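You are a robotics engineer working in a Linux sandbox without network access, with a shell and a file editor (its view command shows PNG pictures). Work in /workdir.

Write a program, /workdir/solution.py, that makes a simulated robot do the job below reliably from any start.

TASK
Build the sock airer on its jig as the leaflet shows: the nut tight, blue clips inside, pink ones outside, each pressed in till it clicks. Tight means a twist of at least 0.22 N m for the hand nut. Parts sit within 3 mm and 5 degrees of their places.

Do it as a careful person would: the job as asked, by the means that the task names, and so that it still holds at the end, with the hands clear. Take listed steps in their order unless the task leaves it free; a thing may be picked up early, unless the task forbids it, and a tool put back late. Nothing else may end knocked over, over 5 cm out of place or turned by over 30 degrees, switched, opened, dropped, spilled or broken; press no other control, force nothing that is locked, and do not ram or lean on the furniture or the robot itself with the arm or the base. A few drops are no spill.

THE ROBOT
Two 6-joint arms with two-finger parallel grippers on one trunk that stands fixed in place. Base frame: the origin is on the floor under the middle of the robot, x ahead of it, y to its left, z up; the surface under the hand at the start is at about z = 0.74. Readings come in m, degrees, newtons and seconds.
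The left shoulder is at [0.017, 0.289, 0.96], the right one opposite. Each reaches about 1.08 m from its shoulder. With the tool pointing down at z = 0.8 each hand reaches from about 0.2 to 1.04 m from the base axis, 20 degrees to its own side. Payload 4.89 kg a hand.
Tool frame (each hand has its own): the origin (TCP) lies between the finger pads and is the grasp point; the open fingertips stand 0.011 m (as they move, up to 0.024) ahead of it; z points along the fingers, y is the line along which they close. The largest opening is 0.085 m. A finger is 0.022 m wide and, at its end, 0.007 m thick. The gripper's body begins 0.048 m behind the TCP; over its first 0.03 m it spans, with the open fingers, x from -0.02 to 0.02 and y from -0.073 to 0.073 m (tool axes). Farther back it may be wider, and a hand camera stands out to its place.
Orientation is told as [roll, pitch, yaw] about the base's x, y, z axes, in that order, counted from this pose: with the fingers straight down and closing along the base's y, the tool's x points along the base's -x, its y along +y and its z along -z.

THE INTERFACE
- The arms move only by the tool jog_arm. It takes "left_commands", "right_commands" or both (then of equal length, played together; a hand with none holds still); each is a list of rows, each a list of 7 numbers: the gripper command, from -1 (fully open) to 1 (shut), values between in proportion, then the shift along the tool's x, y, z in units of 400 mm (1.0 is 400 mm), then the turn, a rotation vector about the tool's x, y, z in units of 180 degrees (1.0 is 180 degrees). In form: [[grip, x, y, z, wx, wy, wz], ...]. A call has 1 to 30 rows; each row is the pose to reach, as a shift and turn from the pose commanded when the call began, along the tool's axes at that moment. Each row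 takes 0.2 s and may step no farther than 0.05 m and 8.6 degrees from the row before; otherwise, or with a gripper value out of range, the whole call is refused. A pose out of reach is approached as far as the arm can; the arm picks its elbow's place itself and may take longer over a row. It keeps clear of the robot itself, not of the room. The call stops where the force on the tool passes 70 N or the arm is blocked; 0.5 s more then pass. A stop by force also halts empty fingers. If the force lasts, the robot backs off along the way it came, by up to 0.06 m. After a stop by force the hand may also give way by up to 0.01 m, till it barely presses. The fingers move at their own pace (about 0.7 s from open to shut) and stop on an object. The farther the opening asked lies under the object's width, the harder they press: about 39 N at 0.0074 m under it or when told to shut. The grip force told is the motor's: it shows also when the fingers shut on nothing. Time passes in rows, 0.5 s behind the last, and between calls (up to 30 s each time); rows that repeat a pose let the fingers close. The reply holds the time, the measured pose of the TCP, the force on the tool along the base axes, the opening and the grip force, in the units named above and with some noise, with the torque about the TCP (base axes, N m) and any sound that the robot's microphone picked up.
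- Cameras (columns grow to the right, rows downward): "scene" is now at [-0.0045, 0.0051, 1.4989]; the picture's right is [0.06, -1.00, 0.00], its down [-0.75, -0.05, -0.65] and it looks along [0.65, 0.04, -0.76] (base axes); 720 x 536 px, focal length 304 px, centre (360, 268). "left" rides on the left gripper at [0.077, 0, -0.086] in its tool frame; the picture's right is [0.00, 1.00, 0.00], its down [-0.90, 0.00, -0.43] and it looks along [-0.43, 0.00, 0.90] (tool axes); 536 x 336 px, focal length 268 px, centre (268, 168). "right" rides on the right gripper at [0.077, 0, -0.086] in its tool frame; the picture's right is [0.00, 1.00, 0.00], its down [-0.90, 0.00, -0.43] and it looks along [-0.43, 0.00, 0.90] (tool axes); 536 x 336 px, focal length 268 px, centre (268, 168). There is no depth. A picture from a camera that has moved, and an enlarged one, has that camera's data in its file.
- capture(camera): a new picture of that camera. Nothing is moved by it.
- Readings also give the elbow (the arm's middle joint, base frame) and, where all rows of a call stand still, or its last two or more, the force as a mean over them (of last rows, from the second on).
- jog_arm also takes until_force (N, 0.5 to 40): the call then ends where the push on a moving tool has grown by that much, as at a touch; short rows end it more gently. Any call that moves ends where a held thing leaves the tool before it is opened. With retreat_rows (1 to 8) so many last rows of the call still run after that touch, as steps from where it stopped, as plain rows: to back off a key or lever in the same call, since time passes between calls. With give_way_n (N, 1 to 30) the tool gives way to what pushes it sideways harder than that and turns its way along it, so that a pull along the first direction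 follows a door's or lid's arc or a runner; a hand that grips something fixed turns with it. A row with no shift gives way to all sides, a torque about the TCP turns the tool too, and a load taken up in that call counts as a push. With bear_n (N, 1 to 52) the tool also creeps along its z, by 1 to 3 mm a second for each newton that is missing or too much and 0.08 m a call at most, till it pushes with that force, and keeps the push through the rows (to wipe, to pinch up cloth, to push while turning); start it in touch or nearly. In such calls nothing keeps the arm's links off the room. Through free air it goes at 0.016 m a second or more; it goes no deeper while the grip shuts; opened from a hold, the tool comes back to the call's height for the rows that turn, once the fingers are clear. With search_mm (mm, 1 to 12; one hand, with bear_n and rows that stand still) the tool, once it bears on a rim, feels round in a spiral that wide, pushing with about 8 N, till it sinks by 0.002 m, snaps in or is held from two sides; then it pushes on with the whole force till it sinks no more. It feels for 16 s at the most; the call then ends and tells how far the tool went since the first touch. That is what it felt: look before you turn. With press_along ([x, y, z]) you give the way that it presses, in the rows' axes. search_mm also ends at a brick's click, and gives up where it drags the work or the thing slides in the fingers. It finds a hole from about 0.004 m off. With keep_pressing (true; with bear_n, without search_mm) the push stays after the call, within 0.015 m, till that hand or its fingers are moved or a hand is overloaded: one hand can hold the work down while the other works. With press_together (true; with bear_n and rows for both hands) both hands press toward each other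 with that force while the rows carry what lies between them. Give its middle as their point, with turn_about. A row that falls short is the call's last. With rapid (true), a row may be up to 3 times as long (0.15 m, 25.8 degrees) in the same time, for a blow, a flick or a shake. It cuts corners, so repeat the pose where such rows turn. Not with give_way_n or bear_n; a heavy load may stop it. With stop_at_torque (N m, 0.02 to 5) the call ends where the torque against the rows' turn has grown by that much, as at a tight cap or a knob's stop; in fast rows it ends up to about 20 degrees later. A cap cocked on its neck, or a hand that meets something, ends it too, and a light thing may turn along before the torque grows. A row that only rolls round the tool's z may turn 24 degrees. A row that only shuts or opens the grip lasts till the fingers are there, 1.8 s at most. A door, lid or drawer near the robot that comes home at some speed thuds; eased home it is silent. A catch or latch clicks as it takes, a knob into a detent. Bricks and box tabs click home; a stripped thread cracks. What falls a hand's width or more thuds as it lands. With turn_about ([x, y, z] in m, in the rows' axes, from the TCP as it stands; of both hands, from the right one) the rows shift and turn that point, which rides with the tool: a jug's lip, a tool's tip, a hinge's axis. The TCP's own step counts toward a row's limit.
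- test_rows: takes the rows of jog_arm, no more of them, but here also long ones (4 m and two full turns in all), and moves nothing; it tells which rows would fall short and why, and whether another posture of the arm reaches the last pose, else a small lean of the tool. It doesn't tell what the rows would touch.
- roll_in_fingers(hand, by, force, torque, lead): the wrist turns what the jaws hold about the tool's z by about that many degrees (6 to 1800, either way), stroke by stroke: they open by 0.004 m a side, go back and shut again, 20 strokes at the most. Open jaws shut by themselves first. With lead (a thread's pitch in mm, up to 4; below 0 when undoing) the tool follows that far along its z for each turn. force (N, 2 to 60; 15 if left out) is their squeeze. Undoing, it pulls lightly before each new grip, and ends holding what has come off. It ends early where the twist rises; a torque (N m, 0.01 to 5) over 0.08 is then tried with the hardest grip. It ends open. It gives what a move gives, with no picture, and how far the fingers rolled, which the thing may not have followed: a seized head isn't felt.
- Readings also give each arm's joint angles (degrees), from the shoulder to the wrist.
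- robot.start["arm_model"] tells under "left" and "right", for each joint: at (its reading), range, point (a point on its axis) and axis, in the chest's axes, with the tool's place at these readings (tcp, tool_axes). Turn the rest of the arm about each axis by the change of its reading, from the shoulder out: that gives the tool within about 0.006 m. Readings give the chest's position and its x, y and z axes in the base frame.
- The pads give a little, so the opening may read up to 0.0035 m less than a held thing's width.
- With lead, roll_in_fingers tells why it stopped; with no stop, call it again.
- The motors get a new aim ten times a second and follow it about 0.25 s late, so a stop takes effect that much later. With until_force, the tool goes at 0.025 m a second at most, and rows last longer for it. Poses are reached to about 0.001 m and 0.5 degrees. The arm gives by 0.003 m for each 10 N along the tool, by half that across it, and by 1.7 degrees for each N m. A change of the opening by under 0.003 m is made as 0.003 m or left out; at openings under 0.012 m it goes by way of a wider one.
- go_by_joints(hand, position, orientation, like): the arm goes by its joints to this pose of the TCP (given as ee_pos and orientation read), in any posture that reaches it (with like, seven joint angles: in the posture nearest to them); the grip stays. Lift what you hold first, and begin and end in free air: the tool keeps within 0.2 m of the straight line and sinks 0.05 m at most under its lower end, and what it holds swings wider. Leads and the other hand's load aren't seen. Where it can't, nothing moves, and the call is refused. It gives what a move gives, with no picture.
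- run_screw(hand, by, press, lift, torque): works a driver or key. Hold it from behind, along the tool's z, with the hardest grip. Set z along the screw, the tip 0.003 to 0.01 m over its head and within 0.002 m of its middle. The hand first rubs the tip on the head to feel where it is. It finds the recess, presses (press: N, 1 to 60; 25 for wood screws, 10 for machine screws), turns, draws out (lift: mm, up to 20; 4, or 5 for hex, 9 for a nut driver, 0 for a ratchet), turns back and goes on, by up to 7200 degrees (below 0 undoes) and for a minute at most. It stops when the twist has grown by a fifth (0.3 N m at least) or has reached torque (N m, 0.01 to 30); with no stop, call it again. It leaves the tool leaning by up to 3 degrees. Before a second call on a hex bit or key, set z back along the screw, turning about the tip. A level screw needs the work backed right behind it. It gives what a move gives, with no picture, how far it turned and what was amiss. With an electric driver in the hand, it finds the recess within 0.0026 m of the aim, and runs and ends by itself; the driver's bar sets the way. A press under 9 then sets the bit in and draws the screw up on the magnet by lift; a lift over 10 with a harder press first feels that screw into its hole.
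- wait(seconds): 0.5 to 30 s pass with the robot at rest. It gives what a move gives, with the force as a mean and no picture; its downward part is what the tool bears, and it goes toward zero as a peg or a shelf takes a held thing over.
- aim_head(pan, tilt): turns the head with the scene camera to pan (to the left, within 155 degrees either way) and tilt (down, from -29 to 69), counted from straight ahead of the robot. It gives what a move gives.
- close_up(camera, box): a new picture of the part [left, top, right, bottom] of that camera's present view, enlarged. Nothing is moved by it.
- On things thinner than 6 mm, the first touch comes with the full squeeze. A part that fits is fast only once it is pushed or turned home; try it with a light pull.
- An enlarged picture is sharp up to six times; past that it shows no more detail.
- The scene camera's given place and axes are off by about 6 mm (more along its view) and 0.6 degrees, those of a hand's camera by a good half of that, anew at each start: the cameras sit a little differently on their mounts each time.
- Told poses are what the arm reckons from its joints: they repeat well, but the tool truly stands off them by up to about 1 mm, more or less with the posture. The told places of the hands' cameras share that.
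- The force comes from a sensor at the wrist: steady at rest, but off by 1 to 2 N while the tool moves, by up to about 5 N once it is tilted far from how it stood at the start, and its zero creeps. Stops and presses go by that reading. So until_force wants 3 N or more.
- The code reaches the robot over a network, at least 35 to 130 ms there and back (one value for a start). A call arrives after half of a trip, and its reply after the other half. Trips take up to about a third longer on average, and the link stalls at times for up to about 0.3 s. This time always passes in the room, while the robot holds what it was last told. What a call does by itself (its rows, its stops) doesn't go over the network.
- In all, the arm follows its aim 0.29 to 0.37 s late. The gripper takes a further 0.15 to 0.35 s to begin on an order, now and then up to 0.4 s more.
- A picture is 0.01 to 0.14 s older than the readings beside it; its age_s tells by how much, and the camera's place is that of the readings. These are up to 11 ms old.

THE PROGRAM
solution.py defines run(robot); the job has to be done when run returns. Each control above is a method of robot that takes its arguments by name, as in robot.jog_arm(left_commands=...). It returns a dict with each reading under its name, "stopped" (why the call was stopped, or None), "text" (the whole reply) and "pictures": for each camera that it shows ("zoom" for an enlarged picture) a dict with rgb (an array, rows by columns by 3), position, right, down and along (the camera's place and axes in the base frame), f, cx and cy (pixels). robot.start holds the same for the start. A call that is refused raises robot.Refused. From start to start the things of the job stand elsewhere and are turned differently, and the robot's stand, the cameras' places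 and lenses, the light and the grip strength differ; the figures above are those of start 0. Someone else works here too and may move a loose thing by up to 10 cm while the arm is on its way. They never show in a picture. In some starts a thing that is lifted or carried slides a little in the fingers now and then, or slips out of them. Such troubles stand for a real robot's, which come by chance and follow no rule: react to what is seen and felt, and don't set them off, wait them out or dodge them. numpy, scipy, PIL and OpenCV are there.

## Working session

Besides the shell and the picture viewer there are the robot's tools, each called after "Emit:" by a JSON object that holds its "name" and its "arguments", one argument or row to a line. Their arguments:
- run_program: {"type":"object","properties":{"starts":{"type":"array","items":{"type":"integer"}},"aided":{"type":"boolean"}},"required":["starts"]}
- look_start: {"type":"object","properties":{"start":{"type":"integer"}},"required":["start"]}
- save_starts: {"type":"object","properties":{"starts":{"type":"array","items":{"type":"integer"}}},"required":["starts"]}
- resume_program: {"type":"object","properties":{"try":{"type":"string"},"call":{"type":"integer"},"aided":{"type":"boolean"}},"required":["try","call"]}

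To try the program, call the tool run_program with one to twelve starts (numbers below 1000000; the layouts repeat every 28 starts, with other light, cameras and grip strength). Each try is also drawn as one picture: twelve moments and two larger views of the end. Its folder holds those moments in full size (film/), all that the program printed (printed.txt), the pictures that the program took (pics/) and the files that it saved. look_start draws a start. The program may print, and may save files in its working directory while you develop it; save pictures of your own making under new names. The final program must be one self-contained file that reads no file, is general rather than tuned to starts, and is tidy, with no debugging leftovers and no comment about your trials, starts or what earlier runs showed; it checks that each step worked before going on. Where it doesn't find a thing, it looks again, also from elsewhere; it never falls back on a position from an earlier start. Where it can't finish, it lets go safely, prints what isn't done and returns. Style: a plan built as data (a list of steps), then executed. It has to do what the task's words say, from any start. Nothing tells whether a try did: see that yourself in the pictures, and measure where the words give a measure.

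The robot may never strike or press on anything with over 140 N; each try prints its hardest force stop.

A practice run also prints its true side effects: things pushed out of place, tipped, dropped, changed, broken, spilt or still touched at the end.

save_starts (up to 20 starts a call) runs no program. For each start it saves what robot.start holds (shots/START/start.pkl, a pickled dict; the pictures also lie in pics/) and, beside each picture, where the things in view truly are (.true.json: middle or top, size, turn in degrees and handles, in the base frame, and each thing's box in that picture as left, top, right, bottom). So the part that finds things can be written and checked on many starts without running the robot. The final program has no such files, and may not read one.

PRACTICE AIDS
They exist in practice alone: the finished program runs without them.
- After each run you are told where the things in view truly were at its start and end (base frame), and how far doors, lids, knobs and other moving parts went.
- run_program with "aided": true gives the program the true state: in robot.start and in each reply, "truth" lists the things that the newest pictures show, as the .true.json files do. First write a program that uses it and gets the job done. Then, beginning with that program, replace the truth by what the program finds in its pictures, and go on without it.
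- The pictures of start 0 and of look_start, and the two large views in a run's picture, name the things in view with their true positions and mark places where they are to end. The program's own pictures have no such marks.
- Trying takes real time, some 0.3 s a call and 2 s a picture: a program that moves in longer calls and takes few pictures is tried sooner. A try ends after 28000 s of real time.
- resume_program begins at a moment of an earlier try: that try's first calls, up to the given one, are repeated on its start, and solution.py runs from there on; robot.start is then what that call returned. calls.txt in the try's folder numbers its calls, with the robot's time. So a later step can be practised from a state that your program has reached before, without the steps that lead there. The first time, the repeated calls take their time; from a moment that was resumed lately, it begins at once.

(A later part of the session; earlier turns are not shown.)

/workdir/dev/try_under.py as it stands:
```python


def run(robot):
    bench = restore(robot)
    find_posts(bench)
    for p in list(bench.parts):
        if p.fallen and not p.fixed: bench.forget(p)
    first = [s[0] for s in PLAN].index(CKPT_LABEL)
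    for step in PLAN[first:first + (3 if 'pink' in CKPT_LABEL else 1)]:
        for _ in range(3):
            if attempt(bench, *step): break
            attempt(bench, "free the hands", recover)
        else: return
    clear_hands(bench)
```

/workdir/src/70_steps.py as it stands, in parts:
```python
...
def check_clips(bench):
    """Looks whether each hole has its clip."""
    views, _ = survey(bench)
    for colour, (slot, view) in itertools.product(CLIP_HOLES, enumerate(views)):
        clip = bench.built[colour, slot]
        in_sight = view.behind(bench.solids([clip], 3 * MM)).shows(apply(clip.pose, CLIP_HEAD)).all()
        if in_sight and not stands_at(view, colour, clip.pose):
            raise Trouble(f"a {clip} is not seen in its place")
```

```bash
cd /workdir && cat src/50_parts.py
```

```text
# ---------------------------------------------------------------- finding the parts

COUNTS = {(CLIP, "pink"): 6, (CLIP, "blue"): 6, (NUT, "yellow"): 1, (ARM, "green"): 6}
FOOTPRINTS = {  # length, width and level of the patch that a lying thing makes, and the height of its top
    ARM: (0.124, 0.017, 0.008, ARM_HEIGHT),
    NUT: (0.066, 0.066, 0.004, NUT_HEIGHT),
    BOARD: (0.144, 0.180, 0.014, BOARD_HEIGHT),
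}


def patches(bench, view, shape, colour, least=0.5):
    """Rough poses of the things of this kind that lie on the table."""
    length, width, level, top = FOOTPRINTS[shape]
    plan = view.plan(colour, bench.table + level)
    return [pose((x, y, bench.table + top)) @ turn("z", yaw) for x, y, yaw in spot_patches(plan, length, width, least)]


def locate(view, shape, colour, T):
    """From a rough pose, that of a thing which is shifted or turned on its ground, and the share of its edges seen."""
    play = play_on(T[2, :3], 20, 10)
    if shape is BOARD:
        T = view.best_of(shape, colour, spread(T, span(12, 3), span(12, 3), yaws=span(6, 2)), 3 * MM)
    T, seen = fit([view], shape, colour, T, play, 5 * MM)
    if shape is ARM and tilt_of(T) < 1:
        guesses = [view.best_of(shape, colour, spread(T @ turn("z", yaw), span(45, 1)), 1 * MM) for yaw in (0, 180)]
        T, seen = best_seen(fit([view], shape, colour, guess, play, 1.8 * MM) for guess in guesses)
    if shape is CLIP and 0.2 < seen < 0.6:  # sides that are seen at a graze mirror the ground
        T, seen = fit([view], shape, None, T, play, 1.8 * MM)
    return T, seen


def stands_at(view, colour, T):
    """Whether the view shows a clip of this colour at this pose."""
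    return lookup(view.mask(colour), view.project(apply(T, CLIP_HEAD))[None]).mean() > 0.5


def under_jig(bench, place):
    return hidden(place[None], place + UP, JIG.solids_at(bench.jig.pose))[0]


def pointings_for(bench, place):
    """Five ways to look at a place: from above and from all round or, under the jig, from low down outside."""
    if under_jig(bench, place):
        return [leaning(50, bearing(bench.jig.pose[:3, 3] - place) + swing) for swing in (0, 25, 50, -25, -50)]
    return [-UP] + [leaning(35, heading) for heading in range(0, 360, 90)]


def round_jig(bench, radius, heading):
    """A place just over the table, so far from the jig's axis."""
    return apply(pose((*bench.jig.pose[:2, 3], bench.table + 0.012)) @ turn("z", heading), (radius, 0, 0))


def look_at(bench, place, pointing, distance=0.32, reach=None):
    """A hand's view of a place, enlarged to this reach round it if one is given."""
    ring, hand = np.c_[polygon(1, 8), np.zeros(8)], bench.nearer_hand(place)
    bench.go(hand, bench.viewpoint(hand, place + 0.05 * ring, distance, pointing=pointing))
    hand.grip(FULL_OPENING)
    return hand.snap(None if reach is None else place + reach * ring)


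def find_posts(bench):
    """Looks under the jig for its posts."""
    place = round_jig(bench, 0.1, 180)
    view = look_at(bench, place, pointings_for(bench, place)[0]).behind(bench.solids())
    wood = view.mask("wood")

    def share(T):
        points = apply(T, POSTS.edges[:, :3])
        return np.average(lookup(wood, view.project(points)[None])[0], weights=view.shows(points) + 1e-9)

    T = max(spread(bench.jig.pose, yaws=range(90)), key=share)
    if share(T) < 0.5:
        raise Trouble("the jig's posts are not made out")
    bench.parts.append(Part(POSTS, None, T, fixed=True))


def standing_clips(bench):
    return [part for colour in CLIP_HOLES for part in bench.loose(CLIP, colour) if not part.fallen]


def take_stock(bench, view, shape, colour):
    """Brings the list up to date with the things of this kind that a view shows lying ready."""
    view = view.behind(bench.solids([part for part in bench.parts if not part.fixed]))
    for T in patches(bench, view, shape, colour):
        T, seen = locate(view, shape, colour, T)
        new, olds = Part(shape, colour, T), bench.loose(shape, colour)
        if seen < 0.6 or view.shows(new.points).mean() < (0.75 if shape is BOARD else 0.55):
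            continue
        if all(apart(old.pose, T)[0] > 0.012 for old in olds):
            bench.ground = cv2.convexHull(np.float32([*bench.ground, *new.points[:, :2]]))[:, 0]
            bench.parts = [part for part in bench.parts if shape is ARM or part not in olds] + [new]
            if shape is BOARD:
                bench.parts = [part for part in bench.parts if part not in standing_clips(bench)]
                bench.parts += [Part(CLIP, tint, seat) for seat in T @ BOARD_SEATS for tint in CLIP_HOLES
                                if stands_at(view, tint, seat)]
        elif shape is BOARD:
            change = max((T @ turn("z", yaw) @ inv(olds[0].pose) for yaw in (0, 180)), key=np.trace)
            for part in olds + standing_clips(bench):
                part.pose = change @ part.pose


def accounted_for(bench, colour, margin):
    """Solids round the known parts of this colour."""
    return [solid for part in bench.parts if part.colour == colour for solid in part.shape.solids_at(part.pose, margin)]


def strays(bench, view, colour, margin):
    """The places, on the table or on the jig, at which a view shows this colour though no known part is there."""
    view, eye = view.behind(bench.solids(bench.parts) + accounted_for(bench, colour, margin)), view.camera[:3, 3]
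    for x, y in spot_blotches(view.plan(colour, bench.table + 0.008)):
        place = np.array([[x, y, bench.table + 0.008]])
        if hidden(place, eye, JIG.solids_at(bench.jig.pose))[0]:
            place = view.on_level(view.project(place), bench.jig.pose[2, 3] + 0.008)
        yield place[0]


def carve(bench, views, colour, place):
    """The points of the largest unknown lump round a place that has this colour from all sides."""
    levels = np.arange(bench.table + 0.002, bench.table + 0.16, 0.003) - place[2]
    grid = place + np.stack(np.meshgrid(span(0.1, 0.003), span(0.1, 0.003), levels), -1)
    points, known = grid.reshape(-1, 3), accounted_for(bench, colour, 2 * MM)
    coloured = np.array([lookup(view.mask(colour), view.project(grid.reshape(-1, len(levels), 3))).ravel() > 0.5
                         for view in views])
    votes, likely = np.zeros(len(points)), np.flatnonzero(coloured.sum(0) >= 2)
    for view, has in zip(views, coloured[:, likely]):
        explained = hidden(view.on_level(view.project(points[likely]), bench.table), view.camera[:3, 3], known)
        votes[likely] += view.shows(points[likely]) * np.where(has, ~explained, -len(views))
    labels, count = ndimage.label((votes >= 2).reshape(grid.shape[:3]), np.ones((3, 3, 3)))
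    return grid[labels == np.bincount(labels.ravel())[1:].argmax() + 1] if count else points[:0]


def principal_pose(points):
    """A pose in the middle of the points, with x along their length."""
    axes = np.linalg.svd(points - points.mean(0), full_matrices=False)[2].T
    axes[:, 2] = np.cross(axes[:, 0], axes[:, 1])
    return pose(axes @ np.percentile(points @ axes, (2, 98), axis=0).mean(0), axes)


def ribbed_face(views, T):
    """The pose of an arm that lies at T or the other way up, told by its ribs where they show clear of its outline."""
    def ribs_seen(view, face):
        def clear(points):
            pixels, outline = (view.project(apply(face, each)) for each in (points, ARM.edges[:, :3]))
            return (np.linalg.norm(pixels[:, None] - outline, axis=2) > 4).all(1)

        found = view.match(RIBS, "green", face, 0.3 * MM)
        near = np.abs(view.misses(found, face)) < 1.5
        return clear(found[0][near]).sum() - 0.2 * clear(view.edges(RIBS, face)[0]).sum()

    return max((T @ face for face in ARM_FACES), key=lambda face: sum(ribs_seen(view, face) for view in views))


def make_out(views, shape, colour, lump):
    """The pose, in any posture, of the part that makes this lump, and the share of its edges seen."""
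    seen_as, own, found = principal_pose(lump), inv(principal_pose(shape.edges[:, :3])), []
    clearest = max(views, key=lambda view: view.shows(lump).sum() * np.ptp(view.project(lump), axis=0).max())
    for end, roll in itertools.product((0, 180), range(0, 180, 30)):
        poses = spread(seen_as @ turn("YX", (end, roll)), span(30, 1), span(4, 2), span(4, 2)) @ own
        T, _ = fit(views, shape, colour, clearest.best_of(shape, colour, poses, 1.5 * MM), [20] * 6, 6 * MM)
        found.append(fit(views, shape, colour, T, [20] * 6, 3 * MM))
    T, seen = best_seen(each for each in found if apply(each[0], shape.points)[:, 2].min() > lump[:, 2].min() - 0.012)
    return ribbed_face(views, T) if shape is ARM and seen else T, seen


def examine(bench, shape, colour, place):
    """Looks at a place from five sides for a part that has come to lie there."""
    views = [look_at(bench, place, pointing, 0.26, 0.09).behind(bench.solids(margin=1 * MM))
             for pointing in pointings_for(bench, place)]
    lump = carve(bench, views, colour, place)
    T, seen = make_out(views, shape, colour, lump) if len(lump) > 30 else (None, 0)
    if seen > 0.6:
        part = Part(shape, colour, levelled(T) if tilt_of(T) < 3 else T)
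        height = T[2, 3] - bench.table - (BOARD_HEIGHT + CLIP_HEIGHT if shape is CLIP else FOOTPRINTS[shape][3])
        part.fallen = tilt_of(T) >= 3 or abs(height) > 3 * MM
        part.pose = part.pose if part.fallen else raised(part.pose, -height)
        bench.parts.append(part)


def places_to_look(bench, shape, colour):
    """Where a part went missing, where the head sees this colour, then round and under the jig, then all over the table."""
    level = bench.table + 0.012
    yield from (np.r_[place, level] for place in bench.lost[:2])
    view = bench.head_view()
    if shape is CLIP:
        yield from (T[:3, 3] for T in patches(bench, view.behind(JIG.solids_at(bench.jig.pose)), BOARD, "wood", 0.25)[:2])
    for place in strays(bench, view, colour, 0.015):
        if all(np.linalg.norm(part.points - place, axis=1).min() > 0.025 for part in bench.loose(shape, colour)):
            yield place
    yield from (round_jig(bench, 0.23, heading) for heading in (0, 50, -50, 100, -100, 150, -150))
    yield from (round_jig(bench, 0.09, heading) for heading in (-70, -120, 180, 120, 70))
    yield from np.array(list(itertools.product((0.5, 0.8), (0.5, 0.25, -0.25, -0.5), [level])))


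def search(bench, shape, colour, anyhow):
    """Looks about until all parts of this kind are known: lying ready, or anyhow. Returns whether they are."""
    def missing():
        return sum((part.shape, part.colour) == (shape, colour) for part in bench.parts) < COUNTS[shape, colour]

    places = places_to_look(bench, shape, colour)
    while missing():
        place = next(places, None)
        if place is None:
            return False
        with contextlib.suppress(NoWay):
            view = look_at(bench, place, pointings_for(bench, place)[0])
            if not under_jig(bench, place):
                for kind in ((BOARD, "wood"), (NUT, "yellow"), (ARM, "green"))[:2 if anyhow else 3]:
                    take_stock(bench, view, *kind)
            for spot in strays(bench, view, colour, 4 * MM) if anyhow else ():
                if missing():
                    examine(bench, shape, colour, spot)
    return True


def find_parts(bench):
    for shape, colour in COUNTS:
        if not (search(bench, shape, colour, False) or search(bench, shape, colour, True)):
            raise Trouble(f"a {colour} {shape.name} is not to be found")
```

```bash
cd /workdir && cat src/60_handling.py
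```

```text
# ---------------------------------------------------------------- choosing grasps

SLACK = 12 * MM  # how much wider than a part the fingers open
RISE = 34 * MM   # how far over a part or a seat the hand stops to look
STEEPEST = 72    # how far the tool may lean from straight down
DETOUR = 35      # the cost of laying a part down on the way; a degree of lean costs 1

# How to take a part, by which way out and, once chosen, where to. It is final if the part is built in from it.
Grasp = namedtuple("Grasp", "cost part hand tool way hold width final goal for_other", defaults=[None, False])


def cost_of(grasp):
    return grasp.cost if grasp else np.inf


def holds_on(shape, T, final):
    """Ways to hold a part that lies at T: their cost, its width and the tool's pose in the part's axes.

    To be built in, a part is held from above, across its y and not by an end.
    """
    sides = [side for side in SIDES_UP[:1 if final else None] if tilt_of(T @ side) < 50]
    for side, yaw in itertools.product(sides, range(0, 360, min(shape.symmetry, 180 if final else 90))):
        axes = side @ turn("z", yaw)
        length, width, height = shape.handle[np.abs(axes[:3, :3]).argmax(0)]
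        floor = shift(z=-shape.handle[2] / 2) @ axes @ shift(z=max(2 * MM - height / 2, height / 2 - 21 * MM))
        grips = [x for x in shape.grips if width < 0.04 and abs(x) < (length / 4 if final else length / 2 + 3 * MM)]
        for (rank, x), lean in itertools.product(enumerate(grips), span(shape.lean if final else STEEPEST, 6)):
            over = 6 * np.cos(np.radians(lean)) + 11 * abs(np.sin(np.radians(lean)))
            G = floor @ shift(x, 0, over * MM) @ turn("y", lean) @ DOWNWARD @ shift(z=6 * MM - FINGERTIP)
            across, wide, deep = apply(inv(G), shape.points).T
            extra = (2 * wide[(np.abs(across) < 11 * MM) & (deep < FINGERTIP)] - width).max(initial=0)
            key_unseen, grazing = shape.key[0] * G[0, 0] < 0, max(0, -lean - 18)
            yield 3 * rank + 5 * extra / MM + final * (15 * key_unseen + 3 * grazing), width + extra, G


def strain(hand, T):
    """What a tool's pose costs in lean and stretch; it is infinite where the hand cannot work."""
    lean = 180 - tilt_of(T)
    if lean > STEEPEST + 2 or not hand.reaches(T, 0.006) or not hand.reaches(raised(T, RISE), 0.004):
        return np.inf
    return lean / 2 + max(0, lean - 45) + 150 * max(0, 0.06 - hand.spare_reach(T))


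def squeeze(bench, hand, T, opening, solids, way=UP):
    """What the narrowness of a way out from a tool's pose costs; it is infinite where the hand does not pass."""
    body = hand.body(T, opening)
    gap = bench.gap(np.vstack([body + (*way * back, 0) for back in np.arange(4 * MM, 0.1, 0.012)]), solids)
    return 10 * max(0, 5 - gap / MM) if gap > 1.5 * MM else np.inf


def way_out(bench, hand, T, opening, solids):
    """The way by which the fingers come and go, and its cost: upward between the pads if that is free, else backward."""
    for extra, way in ((0, unit(UP - T[:3, 1] * T[2, 1])), (15, -T[:3, 2])):
        cost = extra + squeeze(bench, hand, T, opening, solids, way)
        if cost < np.inf:
            break
    return way, cost


def grasps(bench, part, T, final, held=None):
    """All ways in which a hand could take the part if it lay at T, or if the other held it there in that grasp."""
    solids = bench.solids([part]) + (held.hand.solids(T @ inv(held.hold), held.width) if held else [])
    hands, found = [bench.other(held.hand)] if held else bench.hands, []
    for (cost, width, G), hand in itertools.product(holds_on(part.shape, T, final), hands):
        cost += strain(hand, T @ G) + 10 * apart(hand.pose, T)[0]
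        cost += 50 * sum(np.less(apart(T @ G, miss), (0.008, 15)).all() for miss in bench.misses)
        if cost < np.inf:
            way, narrow = way_out(bench, hand, T @ G, width + SLACK, solids)
            found.append(Grasp(cost + narrow, part, hand, T @ G, way, inv(G), width, final))
    return [grasp for grasp in found if grasp.cost < np.inf]


def best_grasp(bench, candidates, goal):
    """Of grasps on one part, the best for putting it at the goal, or None."""
    options, best = [], None
    for grasp in candidates:
        for yaw in range(0, 360, grasp.part.shape.symmetry):
            end = goal @ turn("z", yaw)
            hand, T = grasp.hand, end @ inv(grasp.hold)
            effort = strain(hand, T) + 0.01 * abs(hand.roll(grasp.tool) - hand.roll(T))
            options.append(grasp._replace(cost=grasp.cost + effort, goal=end))
    solids = bench.solids([grasp.part for grasp in candidates[:1]])
    for grasp in sorted(options, key=cost_of):
        if grasp.cost >= cost_of(best):
            break
        narrow = squeeze(bench, grasp.hand, grasp.goal @ inv(grasp.hold), grasp.width + SLACK, solids)
        best = min(best, grasp._replace(cost=grasp.cost + narrow), key=cost_of)
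    return best


def first_grasp(bench, candidates, groups):
    """The best grasp for the first of these groups of places in which any can be served, or None."""
    bests = (min((best_grasp(bench, candidates, place) for place in group), key=cost_of, default=None) for group in groups)
    return next(filter(None, bests), None)


def on_ground(bench, T, beyond=0.0):
    """Whether a pose is among the places where things were seen to lie, or no farther beyond them than this."""
    return cv2.pointPolygonTest(bench.ground, T[:2, 3], True) > -beyond


def remoteness(place):
    """How far a place is from where both hands work best."""
    return np.hypot(place[0] - 0.5, place[1])


def table_places(bench, part, sides):
    """For each of these sides up, a dozen new poses at which the part can rest on the table, clear of all else."""
    solids = bench.solids([part]) + JIG.solids_at(bench.jig.pose, 0.045)
    spots = sorted(itertools.product(np.arange(0.4, 0.9, 0.04), span(0.6, 0.04)), key=remoteness)
    for side in sides:
        rest = shift(z=bench.table - apply(side, part.shape.edges[:, :3])[:, 2].min()) @ side
        poses = (shift(*spot) @ turn("z", yaw) @ rest for spot in spots for yaw in range(0, 360, 90))
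        new = (T for T in poses if on_ground(bench, T) and np.greater(apart(T, part.pose), (0.1, 45)).any())
        yield from itertools.islice((T for T in new if clearance(balls_at(T, part.shape.balls), solids) > 0.02), 12)


def rest_places(bench, part):
    return [table_places(bench, part, sides) for sides in part.shape.rests]


def ready_places(bench, part):
    """Poses at which the part can wait the right way up: on the table or, for a clip, in the board."""
    if part.shape is not CLIP:
        return table_places(bench, part, SIDES_UP[:1])
    return [T for board in bench.loose(BOARD, "wood") for T in board.pose @ BOARD_SEATS
            if clearance(balls_at(T, CLIP.balls), bench.solids([part, board])) > 0.005]


def offered(bench, grasp):
    """The grasp with a goal at which it holds a clip upright by its legs, in the air before the other hand, or None."""
    hand = grasp.hand
    place = np.array((0.5, -0.15 * np.sign(hand.shoulder[1]), bench.table + 0.27))
    goal = pose(place) @ turn("z", bearing(place - hand.shoulder) - bearing(grasp.hold[2, :3]))
    T = goal @ inv(grasp.hold)
    by_legs = apply(T, (0, 0, FINGERTIP))[2] < place[2] - 0.035
    if by_legs and -0.35 < T[2, 2] < 0.15 and hand.reaches(T, 0.006):
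        return grasp._replace(goal=goal, for_other=True)
    return None


def stops_for(bench, part, firsts):
    """Those of the grasps that bring the part to a stop the right way up, with their goals."""
    upright = [grasp for grasp in firsts if part.shape is not CLIP or grasp.hold[2, 2] < -0.8]
    if upright:
        yield from (best_grasp(bench, upright, place) for place in ready_places(bench, part))
    if part.shape is CLIP:
        yield from (offered(bench, grasp) for grasp in firsts)


def choose_grasp(bench, parts, goal):
    """The first grasp on the cheapest way of one of these parts to the goal, or None.

    The way is direct, or has a stop the right way up; a fallen part may need a rest on another side before that.
    """
    best = None
    for part in parts:
        if cost_of(best) > 15:
            best = min(best, best_grasp(bench, grasps(bench, part, part.pose, True), goal), key=cost_of)
    for part in parts:
        firsts = grasps(bench, part, part.pose, False) if cost_of(best) > DETOUR + 25 else []
        for first in sorted(stops_for(bench, part, firsts), key=cost_of):
            if cost_of(first) + DETOUR < cost_of(best):
                second = best_grasp(bench, grasps(bench, part, first.goal, True, first.for_other and first), goal)
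                best = min(best, first._replace(cost=first.cost + DETOUR + cost_of(second)), key=cost_of)
        if part.fallen and not best:
            best = first_grasp(bench, firsts, rest_places(bench, part))
    return best


# ---------------------------------------------------------------- handling

def holds(hand):
    return hand.width > 0.006


def confirm(bench, hand, part):
    """Measures the part under the hand anew; returns whether it lies about as it was thought to."""
    view = hand.snap(part.points).behind(bench.solids([part]))
    T, seen = locate(view, part.shape, part.colour, part.pose)
    distance, angle = apart(T, part.pose)
    if seen < 0.45 or distance > 0.006 or angle > 12:
        bench.forget(part)
        return False
    part.pose = ribbed_face([view], T) if part.shape is ARM else T
    upturned = apart(part.pose, T)[1] > 90
    part.fallen = part.fallen or upturned
    return not upturned


def release(hand, way=UP * RISE):
    """Lets go of the part where it is and draws the fingers clear of it."""
    hand.load.pose = hand.load_pose
    hand.grip(hand.width + SLACK)
    hand.load = None
    hand.move(moved(hand.pose, way), 0.008)


def come_near(bench, hand, T, way, distance):
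    """Brings the tool, down this way out, to this distance from a pose."""
    if way[2] > 0.99:
        bench.go(hand, moved(T, way * distance))
    else:
        bench.go(hand, moved(T, way * 0.09))
        hand.move(moved(T, way * distance), 0.01)


def pick(bench, grasp):
    """Takes a part as chosen, unless a last look shows that it has been moved."""
    part, hand, way, bench.grasp = grasp.part, grasp.hand, grasp.way, grasp
    hand.grip(grasp.width + SLACK)
    come_near(bench, hand, grasp.tool, way, RISE)
    if not confirm(bench, hand, part):
        return
    tool, other = part.pose @ inv(grasp.hold), bench.other(hand)
    hand.settle(moved(tool, way * RISE), (0, 0, FINGERTIP))
    if hand.feel(-way * RISE, 5, 3 * MM):
        hand.move(moved(hand.pose, way * MM))
    leeway = 3.5 * MM if grasp.final else 6 * MM
    if (hand.pose - tool)[:3, 3] @ way < leeway:
        hand.grip(0)
    if not holds(hand) or hand.width > grasp.width + leeway:
        hand.grip(grasp.width + SLACK)
        hand.move(moved(hand.pose, way * RISE), 0.008)
        bench.forget(part)
        bench.misses.append(tool)
        raise Trouble(f"the fingers did not get the {part}")
    offset = apply(inv(hand.pose), part.pose[:3, 3]) - grasp.hold[:3, 3]
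    hand.load, hand.hold = part, moved(grasp.hold, offset * (1, 0, 1))
    if other.load:
        release(other, -other.pose[:3, 2] * 0.06)
    elif hand.feel(way * 0.016, 15, 5 * MM):
        raise Trouble(f"the {part} did not come up")


def measure_hold(hand, view):
    """Measures how the part lies in the fingers: as it was thought to, a little slid, or far off."""
    shape, expected, pads = hand.load.shape, hand.load_pose, hand.pose @ shift(z=FINGERTIP - 0.008)
    if not holds(hand):
        raise Trouble(f"the {hand.load} is no longer in the fingers")
    colour, enough = (None, 0.6) if shape is CLIP else (hand.load.colour, 0.7)
    play = play_on(hand.hold[1, :3], 3, 2, 0.4)
    if shape is CLIP and hand.hold[2, 2] < -0.8:  # seen nearly end on, a shift down looks like one to the side
        play = np.array((0.15, 0.5, 0.3, 0.3, 0.12, 0.1))

    def slid(pitches, across, down, freedom):
        turned = spread(pads, pitches=pitches) @ inv(pads) @ expected
        steps = [pose((x * unit(pads[:3, 0] * (1, 1, 0)) - z * UP) * MM) for x in across for z in down]
        guess = view.best_of(shape, colour, np.concatenate([step @ turned for step in steps]), 0.6 * MM)
        return fit([view], shape, colour, guess, play + freedom, 1.8 * MM)

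    T, seen = fit([view], shape, colour, expected, play, 1.8 * MM)
    others = [slid([0], [0], np.arange(0, 10, 0.5), 0)]
    if seen < max(enough + 0.1, others[0][1] - 0.12):
        others += [slid(pitch + span(8, 2), span(16, 1), span(10, 1), 1) for pitch in span(32, 16)]
    if best_seen(others)[1] > seen + 0.12:
        T, seen = best_seen(others)
    if seen < enough:
        raise Trouble(f"the {hand.load} is not made out in the fingers")
    hand.hold = inv(hand.pose) @ T


def past_load(bench, hand, view, T, base):
    """The view with the hand's load, at the tool's pose T, and all that stands on the base in its way."""
    beneath = [base, bench.jig, *bench.loose(BOARD, "wood")]
    return view.behind(bench.solids(beneath, 1.5 * MM) + hand.load.shape.solids_at(T @ hand.hold, 1.5 * MM))


def lookout(bench, hand, base, over, marks):
    """The free pose nearest to the one over a seat from which the camera sees a good share of these marks."""
    axes = unit(over[:3, :2].T * (1, 1, 0))
    steps = sorted(itertools.product(np.arange(-0.08, 0.03, 0.02), span(0.04, 0.02)), key=np.linalg.norm)
    poses = [T for T in (pose(step @ axes) @ over for step in steps) if hand.reaches(T) and bench.room(hand, [T]) > 0.006]
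    shown = [past_load(bench, hand, hand.outlook(T), T, base).shows(marks).sum() for T in poses]
    return next((T for T, count in zip(poses, shown) if count >= 0.6 * max(shown)), over)


def line_up(bench, hand, base, seat, height):
    """Looks at the held part and at its seat on the base, and brings it to this height over the seat."""
    part, over = hand.load, raised(base.pose @ seat @ inv(hand.hold), RISE)
    rims = apply(base.pose, base.shape.edges[base.shape.edges[:, 8] > 0.5, :3])
    marks = rims[np.linalg.norm(rims - apply(base.pose @ seat, part.shape.key), axis=1) < (0.03 if base.shape is ARM else 0.08)]
    outlook = lookout(bench, hand, base, over, marks)
    bench.go(hand, outlook)
    view = hand.snap(np.vstack([marks, apply(hand.load_pose, part.shape.points)]), 0.006)
    measure_hold(hand, view)
    view, guess = past_load(bench, hand, view, hand.pose, base), base.pose
    if base.shape is ARM:
        guess = view.best_of(ARM, base.colour, [bench.swung(guess, angle) for angle in span(4, 0.25)], 0.5 * MM)
    T, seen = fit([view], base.shape, base.colour, guess, KNOWN)
    if seen > 0.5:
        base.pose = T
    seated = base.pose @ seat @ inv(hand.hold)
    if apart(hand.pose, raised(seated, RISE))[0] > 0.012:
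        bench.go(hand, raised(seated, RISE))
    hand.settle(raised(seated, height), apply(hand.hold, part.shape.key))


def engage(bench, hand, base, seat, brink, drop):
    """Lowers the held part toward its seat until it is at least drop below the brink.

    Where it stops on the brink, it is aimed anew and tried at more and more places round the aim.
    """
    asides = np.vstack([(0, 0)] + [polygon(0.7 * MM * ring, 6 * ring) for ring in (1, 2, 3)])
    for count in (1, 7, len(asides)):
        line_up(bench, hand, base, seat, brink + 5 * MM)
        seated, highs = base.pose @ seat @ inv(hand.hold), []
        for aside in asides[:count]:
            if highs:
                hand.settle(shift(*aside, max(highs) + 3 * MM) @ seated, apply(hand.hold, hand.load.shape.key))
            if not hand.feel(-UP * (brink + 0.016), 4, 0.8 * MM) or not holds(hand):
                raise Trouble(f"the {hand.load} does not meet its seat")
            highs.append(hand.load_pose[2, 3] - (base.pose @ seat)[2, 3])
            if highs[-1] < np.clip(np.median(highs), brink, brink + drop) - drop:
                return
            hand.move(raised(hand.pose, max(brink - highs[-1], 0) + 5 * MM), 0.008)
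        hand.move(raised(seated, RISE), 0.008)
    raise Trouble(f"the {hand.load} stops {highs[0] / MM:.0f} mm over its seat")


def set_down(bench, hand, goal):
    """Puts the held part on the table, or a clip into the board."""
    part = hand.load
    part.fallen = tilt_of(goal) > 1
    if part.shape is CLIP and not part.fallen:
        engage(bench, hand, Part(SOCKET, "wood", raised(goal, -CLIP_HEIGHT)), shift(z=CLIP_HEIGHT), CLIP_STUD, 5 * MM)
    else:
        bench.go(hand, raised(goal @ inv(hand.hold), RISE))
        measure_hold(hand, hand.snap(apply(hand.load_pose, part.shape.points)))
        hand.settle(raised(goal @ inv(hand.hold), 0.008))
        hand.feel(-UP * 0.016, 4, 1 * MM)
    release(hand)
    part.pose = goal
    confirm(bench, hand, part)


def put_aside(bench, hand):
    """Frees the hand: neatly if that can be done, else by lowering the part, as it hangs, to the bare table."""
    part = hand.load
    held = [bench.grasp._replace(hand=hand, tool=hand.pose, hold=hand.hold, width=hand.width)]
    neat = first_grasp(bench, held, [ready_places(bench, part), *rest_places(bench, part)])
    if neat:
        with contextlib.suppress(Trouble):
            set_down(bench, hand, neat.goal)
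    if hand.load and holds(hand):
        sides = (pose(axes=(T @ hand.hold)[:3, :3]) for T in (hand.pose, DOWNWARD))
        rough = first_grasp(bench, held, ([raised(T, RISE) for T in table_places(bench, part, [side])] for side in sides))
        if rough:
            with contextlib.suppress(NoWay):
                bench.go(hand, rough.goal @ inv(rough.hold))
        hand.feel(-UP * (hand.pose[2, 3] - bench.table), 4)
        release(hand)
        bench.forget(part)


def hand_over(bench, held, goal):
    """Holds a clip up by its legs and takes it by its head with the other hand; returns that hand's grasp."""
    giver, part = held.hand, held.part
    bench.go(giver, held.goal @ inv(held.hold))
    measure_hold(giver, giver.snap(apply(giver.load_pose, part.shape.points)))
    part.pose = giver.load_pose
    grasp = best_grasp(bench, grasps(bench, part, part.pose, True, held._replace(hold=giver.hold)), goal)
    if grasp:
        pick(bench, grasp)
    if giver.load:
        raise Trouble(f"the {part} did not pass from hand to hand")
    return grasp


def fingertip_on(point, axes):
    """The pose with these axes at which the shut fingers' lowest point is at this point, and that lowest point."""
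    lowest = (-np.clip(0.07 * axes[2, 0], -0.01, 0.01), 0, FINGERTIP)
    return pose(point - axes[:3, :3] @ lowest, axes[:3, :3]), lowest


def drag(bench, part):
    """Drags a part that cannot be taken where it lies to a freer place, under the shut fingertips, if that can be done."""
    solids, balls, touches = bench.solids([part]), balls_at(part.pose, part.shape.balls), []
    for hand, ball, heading, lean in itertools.product(bench.hands, balls, range(0, 360, 30), span(STEEPEST, 9)):
        T, _ = fingertip_on(ball[:3] + UP * ball[3], turn("ZY", (heading, lean)) @ DOWNWARD)
        if strain(hand, T) < np.inf and ball[3] > 5 * MM:
            way, narrow = way_out(bench, hand, T, 0, solids)
            touches.append((strain(hand, T) + narrow + 300 * np.linalg.norm(ball - balls.mean(0)), hand, T, way))
    touches = sorted((touch for touch in touches if touch[0] < np.inf), key=lambda touch: touch[0])
    goals = [shift(*step) @ part.pose for radius in (0.025, 0.06, 0.1) for step in polygon(radius, 12)]
    for goal in sorted(goals, key=lambda T: remoteness(T[:3, 3]) + 2 * apart(T, part.pose)[0]):
        steps = [pose((goal - part.pose)[:3, 3] * k) for k in np.linspace(0, 1, 12)]
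        room = clearance(np.vstack([balls_at(step, balls) for step in steps[1:]]), solids) + 0.5 * MM
        if (room < min(3 * MM, clearance(balls, solids)) or not on_ground(bench, goal, 0.04 if part.shape is ARM else 0.3)
                or min(map(cost_of, [None, *grasps(bench, part, goal, False)])) > 40):
            continue
        for _, hand, T, way in touches[:40]:
            if all(strain(hand, step @ T) + squeeze(bench, hand, step @ T, 0, solids, way) < np.inf for step in steps):
                hand.grip(0)
                come_near(bench, hand, T, way, 0.012)
                if hand.feel(-way * 0.012, 4, 1 * MM) or hand.feel(-UP * 0.011, 4, 1 * MM):
                    hand.play([step @ raised(hand.pose, -3 * MM) for step in steps], until_force=20)
                hand.move(moved(hand.pose, way * RISE), 0.008)
                part.pose = goal
                bench.forget(part)
                return True
    return False


def fetch(bench, shape, colour, goal):
    """Takes a loose part, a fallen one first, so that it can be put at the goal; returns the hand and the goal's turn."""
    for _ in range(8):
        search(bench, shape, colour, anyhow=True)
        parts = sorted(bench.loose(shape, colour), key=lambda part: apart(part.pose, goal)[0])
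        if not parts:
            raise Trouble(f"a {colour} {shape.name} is not to be found")
        fallen = [part for part in parts if part.fallen]
        grasp = choose_grasp(bench, fallen, goal)
        if not grasp and any(drag(bench, part) for part in fallen if part.points[:, 2].mean() > bench.jig.pose[2, 3]):
            continue
        grasp = grasp or choose_grasp(bench, [part for part in parts if not part.fallen], goal)
        if not grasp:
            if any(drag(bench, part) for part in parts):
                continue
            break
        pick(bench, grasp)
        if grasp.hand.load and grasp.for_other:
            grasp = hand_over(bench, grasp, goal)
        if grasp.hand.load and grasp.final:
            return grasp.hand, inv(goal) @ grasp.goal
        if grasp.hand.load:
            set_down(bench, grasp.hand, grasp.goal)
    raise Trouble(f"no hand can take the {colour} {shape.name} to its place")
```

```bash
cd /workdir && sed -i 's/    views, _ = survey(bench)/    views = survey(bench)/' src/70_steps.py && grep -n "survey" src/*.py && cp -r src tmp/src_031 && dev/resume.sh 029_start4 455 dev/try_under.py
```

```text
src/70_steps.py:80:def survey(bench):
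src/70_steps.py:142:    survey(bench)
src/70_steps.py:179:    views = survey(bench)
src/80_plan.py:8:    + [("start the nut", start_nut), ("tighten the nut", tighten_nut), ("measure the arms", survey)]
fit pink clip 6
```

Emit:
{"name": "resume_program", "arguments": {
  "try": "029_start4",
  "call": 455,
  "aided": true
}}

```text
start 4: the program ran to its end; ended at 1216 s after 23 calls; force stops 0; side effects: none; picture: runs/031_start4/film.png
truly, at the start (base frame, m): airer arm middle [0.537, 0.1, 0.747], turned 4.0 degrees; airer arm middle [0.677, 0.156, 0.747], turned 13.0 degrees; airer arm middle [0.596, 0.277, 0.747], turned -1.0 degrees; airer arm middle [0.71, 0.227, 0.747], turned 13.0 degrees; airer arm middle [0.45, 0.029, 0.747], turned -23.0 degrees; airer arm middle [0.712, 0.368, 0.747], turned -51.0 degrees; sock clip middle [0.788, -0.36, 0.778], turned 34.0 degrees; sock clip middle [0.745, -0.39, 0.778], turned 34.0 degrees; sock clip middle [0.677, -0.381, 0.778], turned 34.0 degrees; sock clip middle [0.762, -0.322, 0.778], turned 34.0 degrees; sock clip middle [0.625, -0.305, 0.778], turned 34.0 degrees; sock clip middle [0.651, -0.343, 0.778], turned 34.0 degrees; sock clip middle [0.668, -0.276, 0.778], turned 34.0 degrees; sock clip middle [0.72, -0.352, 0.778], turned 34.0 degrees; sock clip middle [0.736, -0.284, 0.778], turned 34.0 degrees; sock clip middle [0.694, -0.314, 0.778], turned 34.0 degrees
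truly, at the end (base frame, m): airer arm middle [0.696, -0.14, 0.825], turned -29.0 degrees; airer arm middle [0.696, -0.059, 0.825], turned 30.0 degrees; airer arm middle [0.555, -0.061, 0.825], turned 152.0 degrees; airer arm middle [0.556, -0.141, 0.825], turned -149.0 degrees; airer arm middle [0.625, -0.019, 0.825], turned 91.0 degrees; airer arm middle [0.626, -0.181, 0.825], turned -89.0 degrees; sock clip middle [0.626, -0.178, 0.854], turned 91.0 degrees; sock clip middle [0.558, -0.139, 0.854], turned 31.0 degrees; sock clip middle [0.558, -0.062, 0.854], turned 152.0 degrees; sock clip middle [0.693, -0.061, 0.854], turned 31.0 degrees; sock clip middle [0.694, -0.138, 0.854], turned -28.0 degrees; sock clip middle [0.625, -0.022, 0.854], turned 91.0 degrees; sock clip middle [0.696, -0.215, 0.746], turned 109.0 degrees; sock clip middle [0.625, 0.032, 0.854], turned 91.0 degrees; sock clip middle [0.741, -0.164, 0.854], turned -29.0 degrees; sock clip middle [0.74, -0.034, 0.854], turned 31.0 degrees
fit pink clip 6: no hand can take the pink clip to its place
fit pink clip 6: no hand can take the pink clip to its place
fit pink clip 6: no hand can take the pink clip to its place
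```

```bash
cd /workdir && cut -c1-220 runs/031_start4/log.txt | grep -v "^    t" | head -50; cat tmp/t28.py; cat dev/lib.py
```

```text
FIND_POSTS -> [625.4 -100.5 817.5 | 0.00 -0.00 42.22]
CHECKPOINT 459 fit pink clip 6
EXAMINE pink [ 696.36 -212.2   747.5 ]
CARVE -> 637
MAKE_OUT clip 637 [700.7 -219.7 754.8 | 43.95 -7.52 -154.86] -> [726.0 -205.4 746.4 | 92.44 14.32 109.31] seen 0.85
  fit 1 clip pink [726.0 -205.4 746.4 | 92.44 14.32 109.31] seen 0.85 of 114 f 431
  fit 2 clip pink [726.0 -205.4 746.4 | 92.44 14.32 109.31] seen 0.85 of 108 f 436
  fit 3 clip pink [726.0 -205.4 746.4 | 92.44 14.32 109.31] seen 0.85 of 109 f 428
  fit 4 clip pink [726.0 -205.4 746.4 | 92.44 14.32 109.31] seen 0.85 of 95 f 441
  fit 5 clip pink [726.0 -205.4 746.4 | 92.44 14.32 109.31] seen 0.85 of 73 f 452
   TRUTH sock clip [0.696, -0.215, 0.746] 109.0 tilt 91 [0.739, 0.753]
CHOOSE_GRASP -> None
CHOOSE_GRASP -> None
DRAG [726.0 -205.4 746.4 | 92.44 14.32 109.31]
DRAG -> False [726.0 -205.4 746.4 | 92.44 14.32 109.31]
TROUBLE no hand can take the pink clip to its place
   TRUTH sock clip [0.696, -0.215, 0.746] 109.0 tilt 91 [0.739, 0.753]
CHECKPOINT 473 fit pink clip 6
CHOOSE_GRASP -> None
CHOOSE_GRASP -> None
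DRAG [726.0 -205.4 746.4 | 92.44 14.32 109.31]
DRAG -> False [726.0 -205.4 746.4 | 92.44 14.32 109.31]
TROUBLE no hand can take the pink clip to its place
   TRUTH sock clip [0.696, -0.215, 0.746] 109.0 tilt 91 [0.739, 0.753]
CHECKPOINT 475 fit pink clip 6
CHOOSE_GRASP -> None
CHOOSE_GRASP -> None
DRAG [726.0 -205.4 746.4 | 92.44 14.32 109.31]
DRAG -> False [726.0 -205.4 746.4 | 92.44 14.32 109.31]
TROUBLE no hand can take the pink clip to its place
   TRUTH sock clip [0.696, -0.215, 0.746] 109.0 tilt 91 [0.739, 0.753]
FINAL arm0(82 1.2 8 y1 t0) arm1(82 -0.1 8 y0 t0) arm2(81 -0.4 8 y1 t0) arm3(80 1.1 8 y2 t0) arm4(80 1.4 8 y1 t0) arm5(81 1.6 8 y1 t0) clip0(79 2.0 37 y2 t0) clip1(79 -0.3 37 y1 t0) clip2(78 -0.4 37 y1 t0) clip3(77 0.5 37
REAL 134 s, cpu 83 s
exec(open('/workdir/dev/lib.py').read())
import time
OldGrasp=Grasp
def lb(run,call):
    global Grasp
    Grasp=namedtuple("Grasp", "cost part hand tool hold width final goal", defaults=[None]); b=load_bench(run,call); Grasp=OldGrasp; b.misses=[]; return b
def show(b,g):
    print('  ',g and 'cost %.0f %s tool %s hold %s way %s final %s other %s goal %s'%(g.cost,g.hand.name,fmt(g.tool@DOWNWARD),fmt(g.hold@DOWNWARD),g.way,g.final,g.for_other,fmt(g.goal)))
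class Stop(Exception): pass
def come_near(bench,hand,T,way,d): print('   DRAG',hand.name,fmt(T@DOWNWARD),way, fmt(sys._getframe(1).f_locals['goal'])); raise Stop
import sys
Hand.grip=lambda *a:None
for run,call,col,slot in (('027_start27',362,'blue',5),('027_start27',306,'blue',2),('027_start12',620,'pink',5)):
    b=lb(run,call); goal=b.built['arm',slot].pose@clip_seat(col)
    ps=[p for p in b.loose(CLIP,col) if p.fallen]; print(run,[fmt(p.pose) for p in ps])
    t=time.time(); g=choose_grasp(b,ps,goal); show(b,g); print('   %.1fs'%(time.time()-t))
    if not g:
        t=time.time()
        try: print(drag(b,ps[0]))
        except Stop: pass
        print('   %.1fs'%(time.time()-t))
b=lb('027_start23',337)
for h in b.hands: h.load=None
for xy in ((.44,.08),(.8,-.4)):
 for side in SIDES_UP[2:4]:
  for yaw in range(0,360,90):
    p=Part(CLIP,'blue',shift(*xy,b.table-apply(side,CLIP.edges[:,:3])[:,2].min())@turn('z',yaw)@side); p.fallen=True
    t=time.time(); g=choose_grasp(b,[p],b.built['arm',0].pose@clip_seat('blue')); print('%.1fs'%(time.time()-t),end=''); show(b,g)
# offline access to the program's pieces
import glob, json, pickle, cv2, numpy as np
np.set_printoptions(suppress=True, precision=3, linewidth=200)
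exec(compile(''.join(open(f).read() for f in sorted(glob.glob('/workdir/src/*.py'))), 'src', 'exec'))
def load_pic(path):
    path = path.replace('.png', '').replace('.json', '')
    j = json.load(open(path + '.json'))
    j['rgb'] = cv2.imread(path + '.png')[..., ::-1].copy()
    return j
def fmt(T):
    return '[%.1f %.1f %.1f | %.2f %.2f %.2f]' % (*(T[:3, 3] * 1000), *Rotation.from_matrix(T[:3, :3]).as_euler('xyz', degrees=True))
def load_fits(run):
    F = pickle.load(open(f'/workdir/runs/{run}/fits.pkl', 'rb'))
    return {f['n']: f for f in F}
def view_of(f):
    p = f['picture']
    if 'rgb' not in p: p['rgb'] = cv2.imdecode(p['png'], 1)[..., ::-1].copy()
    v = View(p, f['grey'], f['camera'], f['blockers']); v.picture = p
    return v
SHAPES = {s.name: s for s in list(globals().values()) if isinstance(s, Shape)}
def draw(v, items, scale=2, gain=None):
    rgb = v.picture['rgb']
    gain = gain or min(3, 200 / np.percentile(rgb, 97))
    im = cv2.resize((rgb[..., ::-1] * gain).clip(0, 255).astype(np.uint8), None, fx=scale, fy=scale, interpolation=cv2.INTER_CUBIC)
    for shape, T, col in items:
        pts = v.edges(shape, T)[0]
        if len(pts):
            for u in (v.project(apply(T, pts)) + 0.5) * scale - 0.5:
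                cv2.circle(im, tuple(np.round(u * 8).astype(int)), 6, col, -1, cv2.LINE_AA, 3)
    return im
import io, zlib, types
def load_bench(run, call):
    cls = dict(Grasp=Grasp, Bench=Bench, Hand=Hand, Part=Part, View=View, **{'S' + n: s for n, s in SHAPES.items()})
    class U(pickle.Unpickler):
        def persistent_load(self, k):
            return None if k == 'robot' else np.zeros(k[1], np.float32) if isinstance(k, tuple) else cls[k]
    return U(io.BytesIO(zlib.decompress(pickle.load(open(f'/workdir/runs/{run}/checkpoints.pkl', 'rb'))[call][1]))).load()
def matched(v, S, col, T, k=1.1, tol=0.4):
    im = draw(v, [], k)
    for u in (v.project(apply(T, v.edges(S, T)[0])) + .5) * k - .5: cv2.circle(im, tuple(u.round().astype(int)), 1, (255, 0, 0), -1)
    M = v.match(S, col, T, 0.5 * MM); d = v.misses(M, T); sc = v.scale(T[:3, 3])
    for u, e in zip((M[1] + .5) * k - .5, d): cv2.circle(im, tuple(u.round().astype(int)), 1, (0, 255, 0) if abs(e) < max(1.2, tol * MM * sc) else (0, 0, 255), -1)
    return im
def sheet(ims, cols):
    ims = list(ims)
    while len(ims) % cols: ims.append(ims[0] * 0)
    cv2.imwrite('/workdir/tmp/a.png', np.vstack([np.hstack(ims[k:k + cols]) for k in range(0, len(ims), cols)]))
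```

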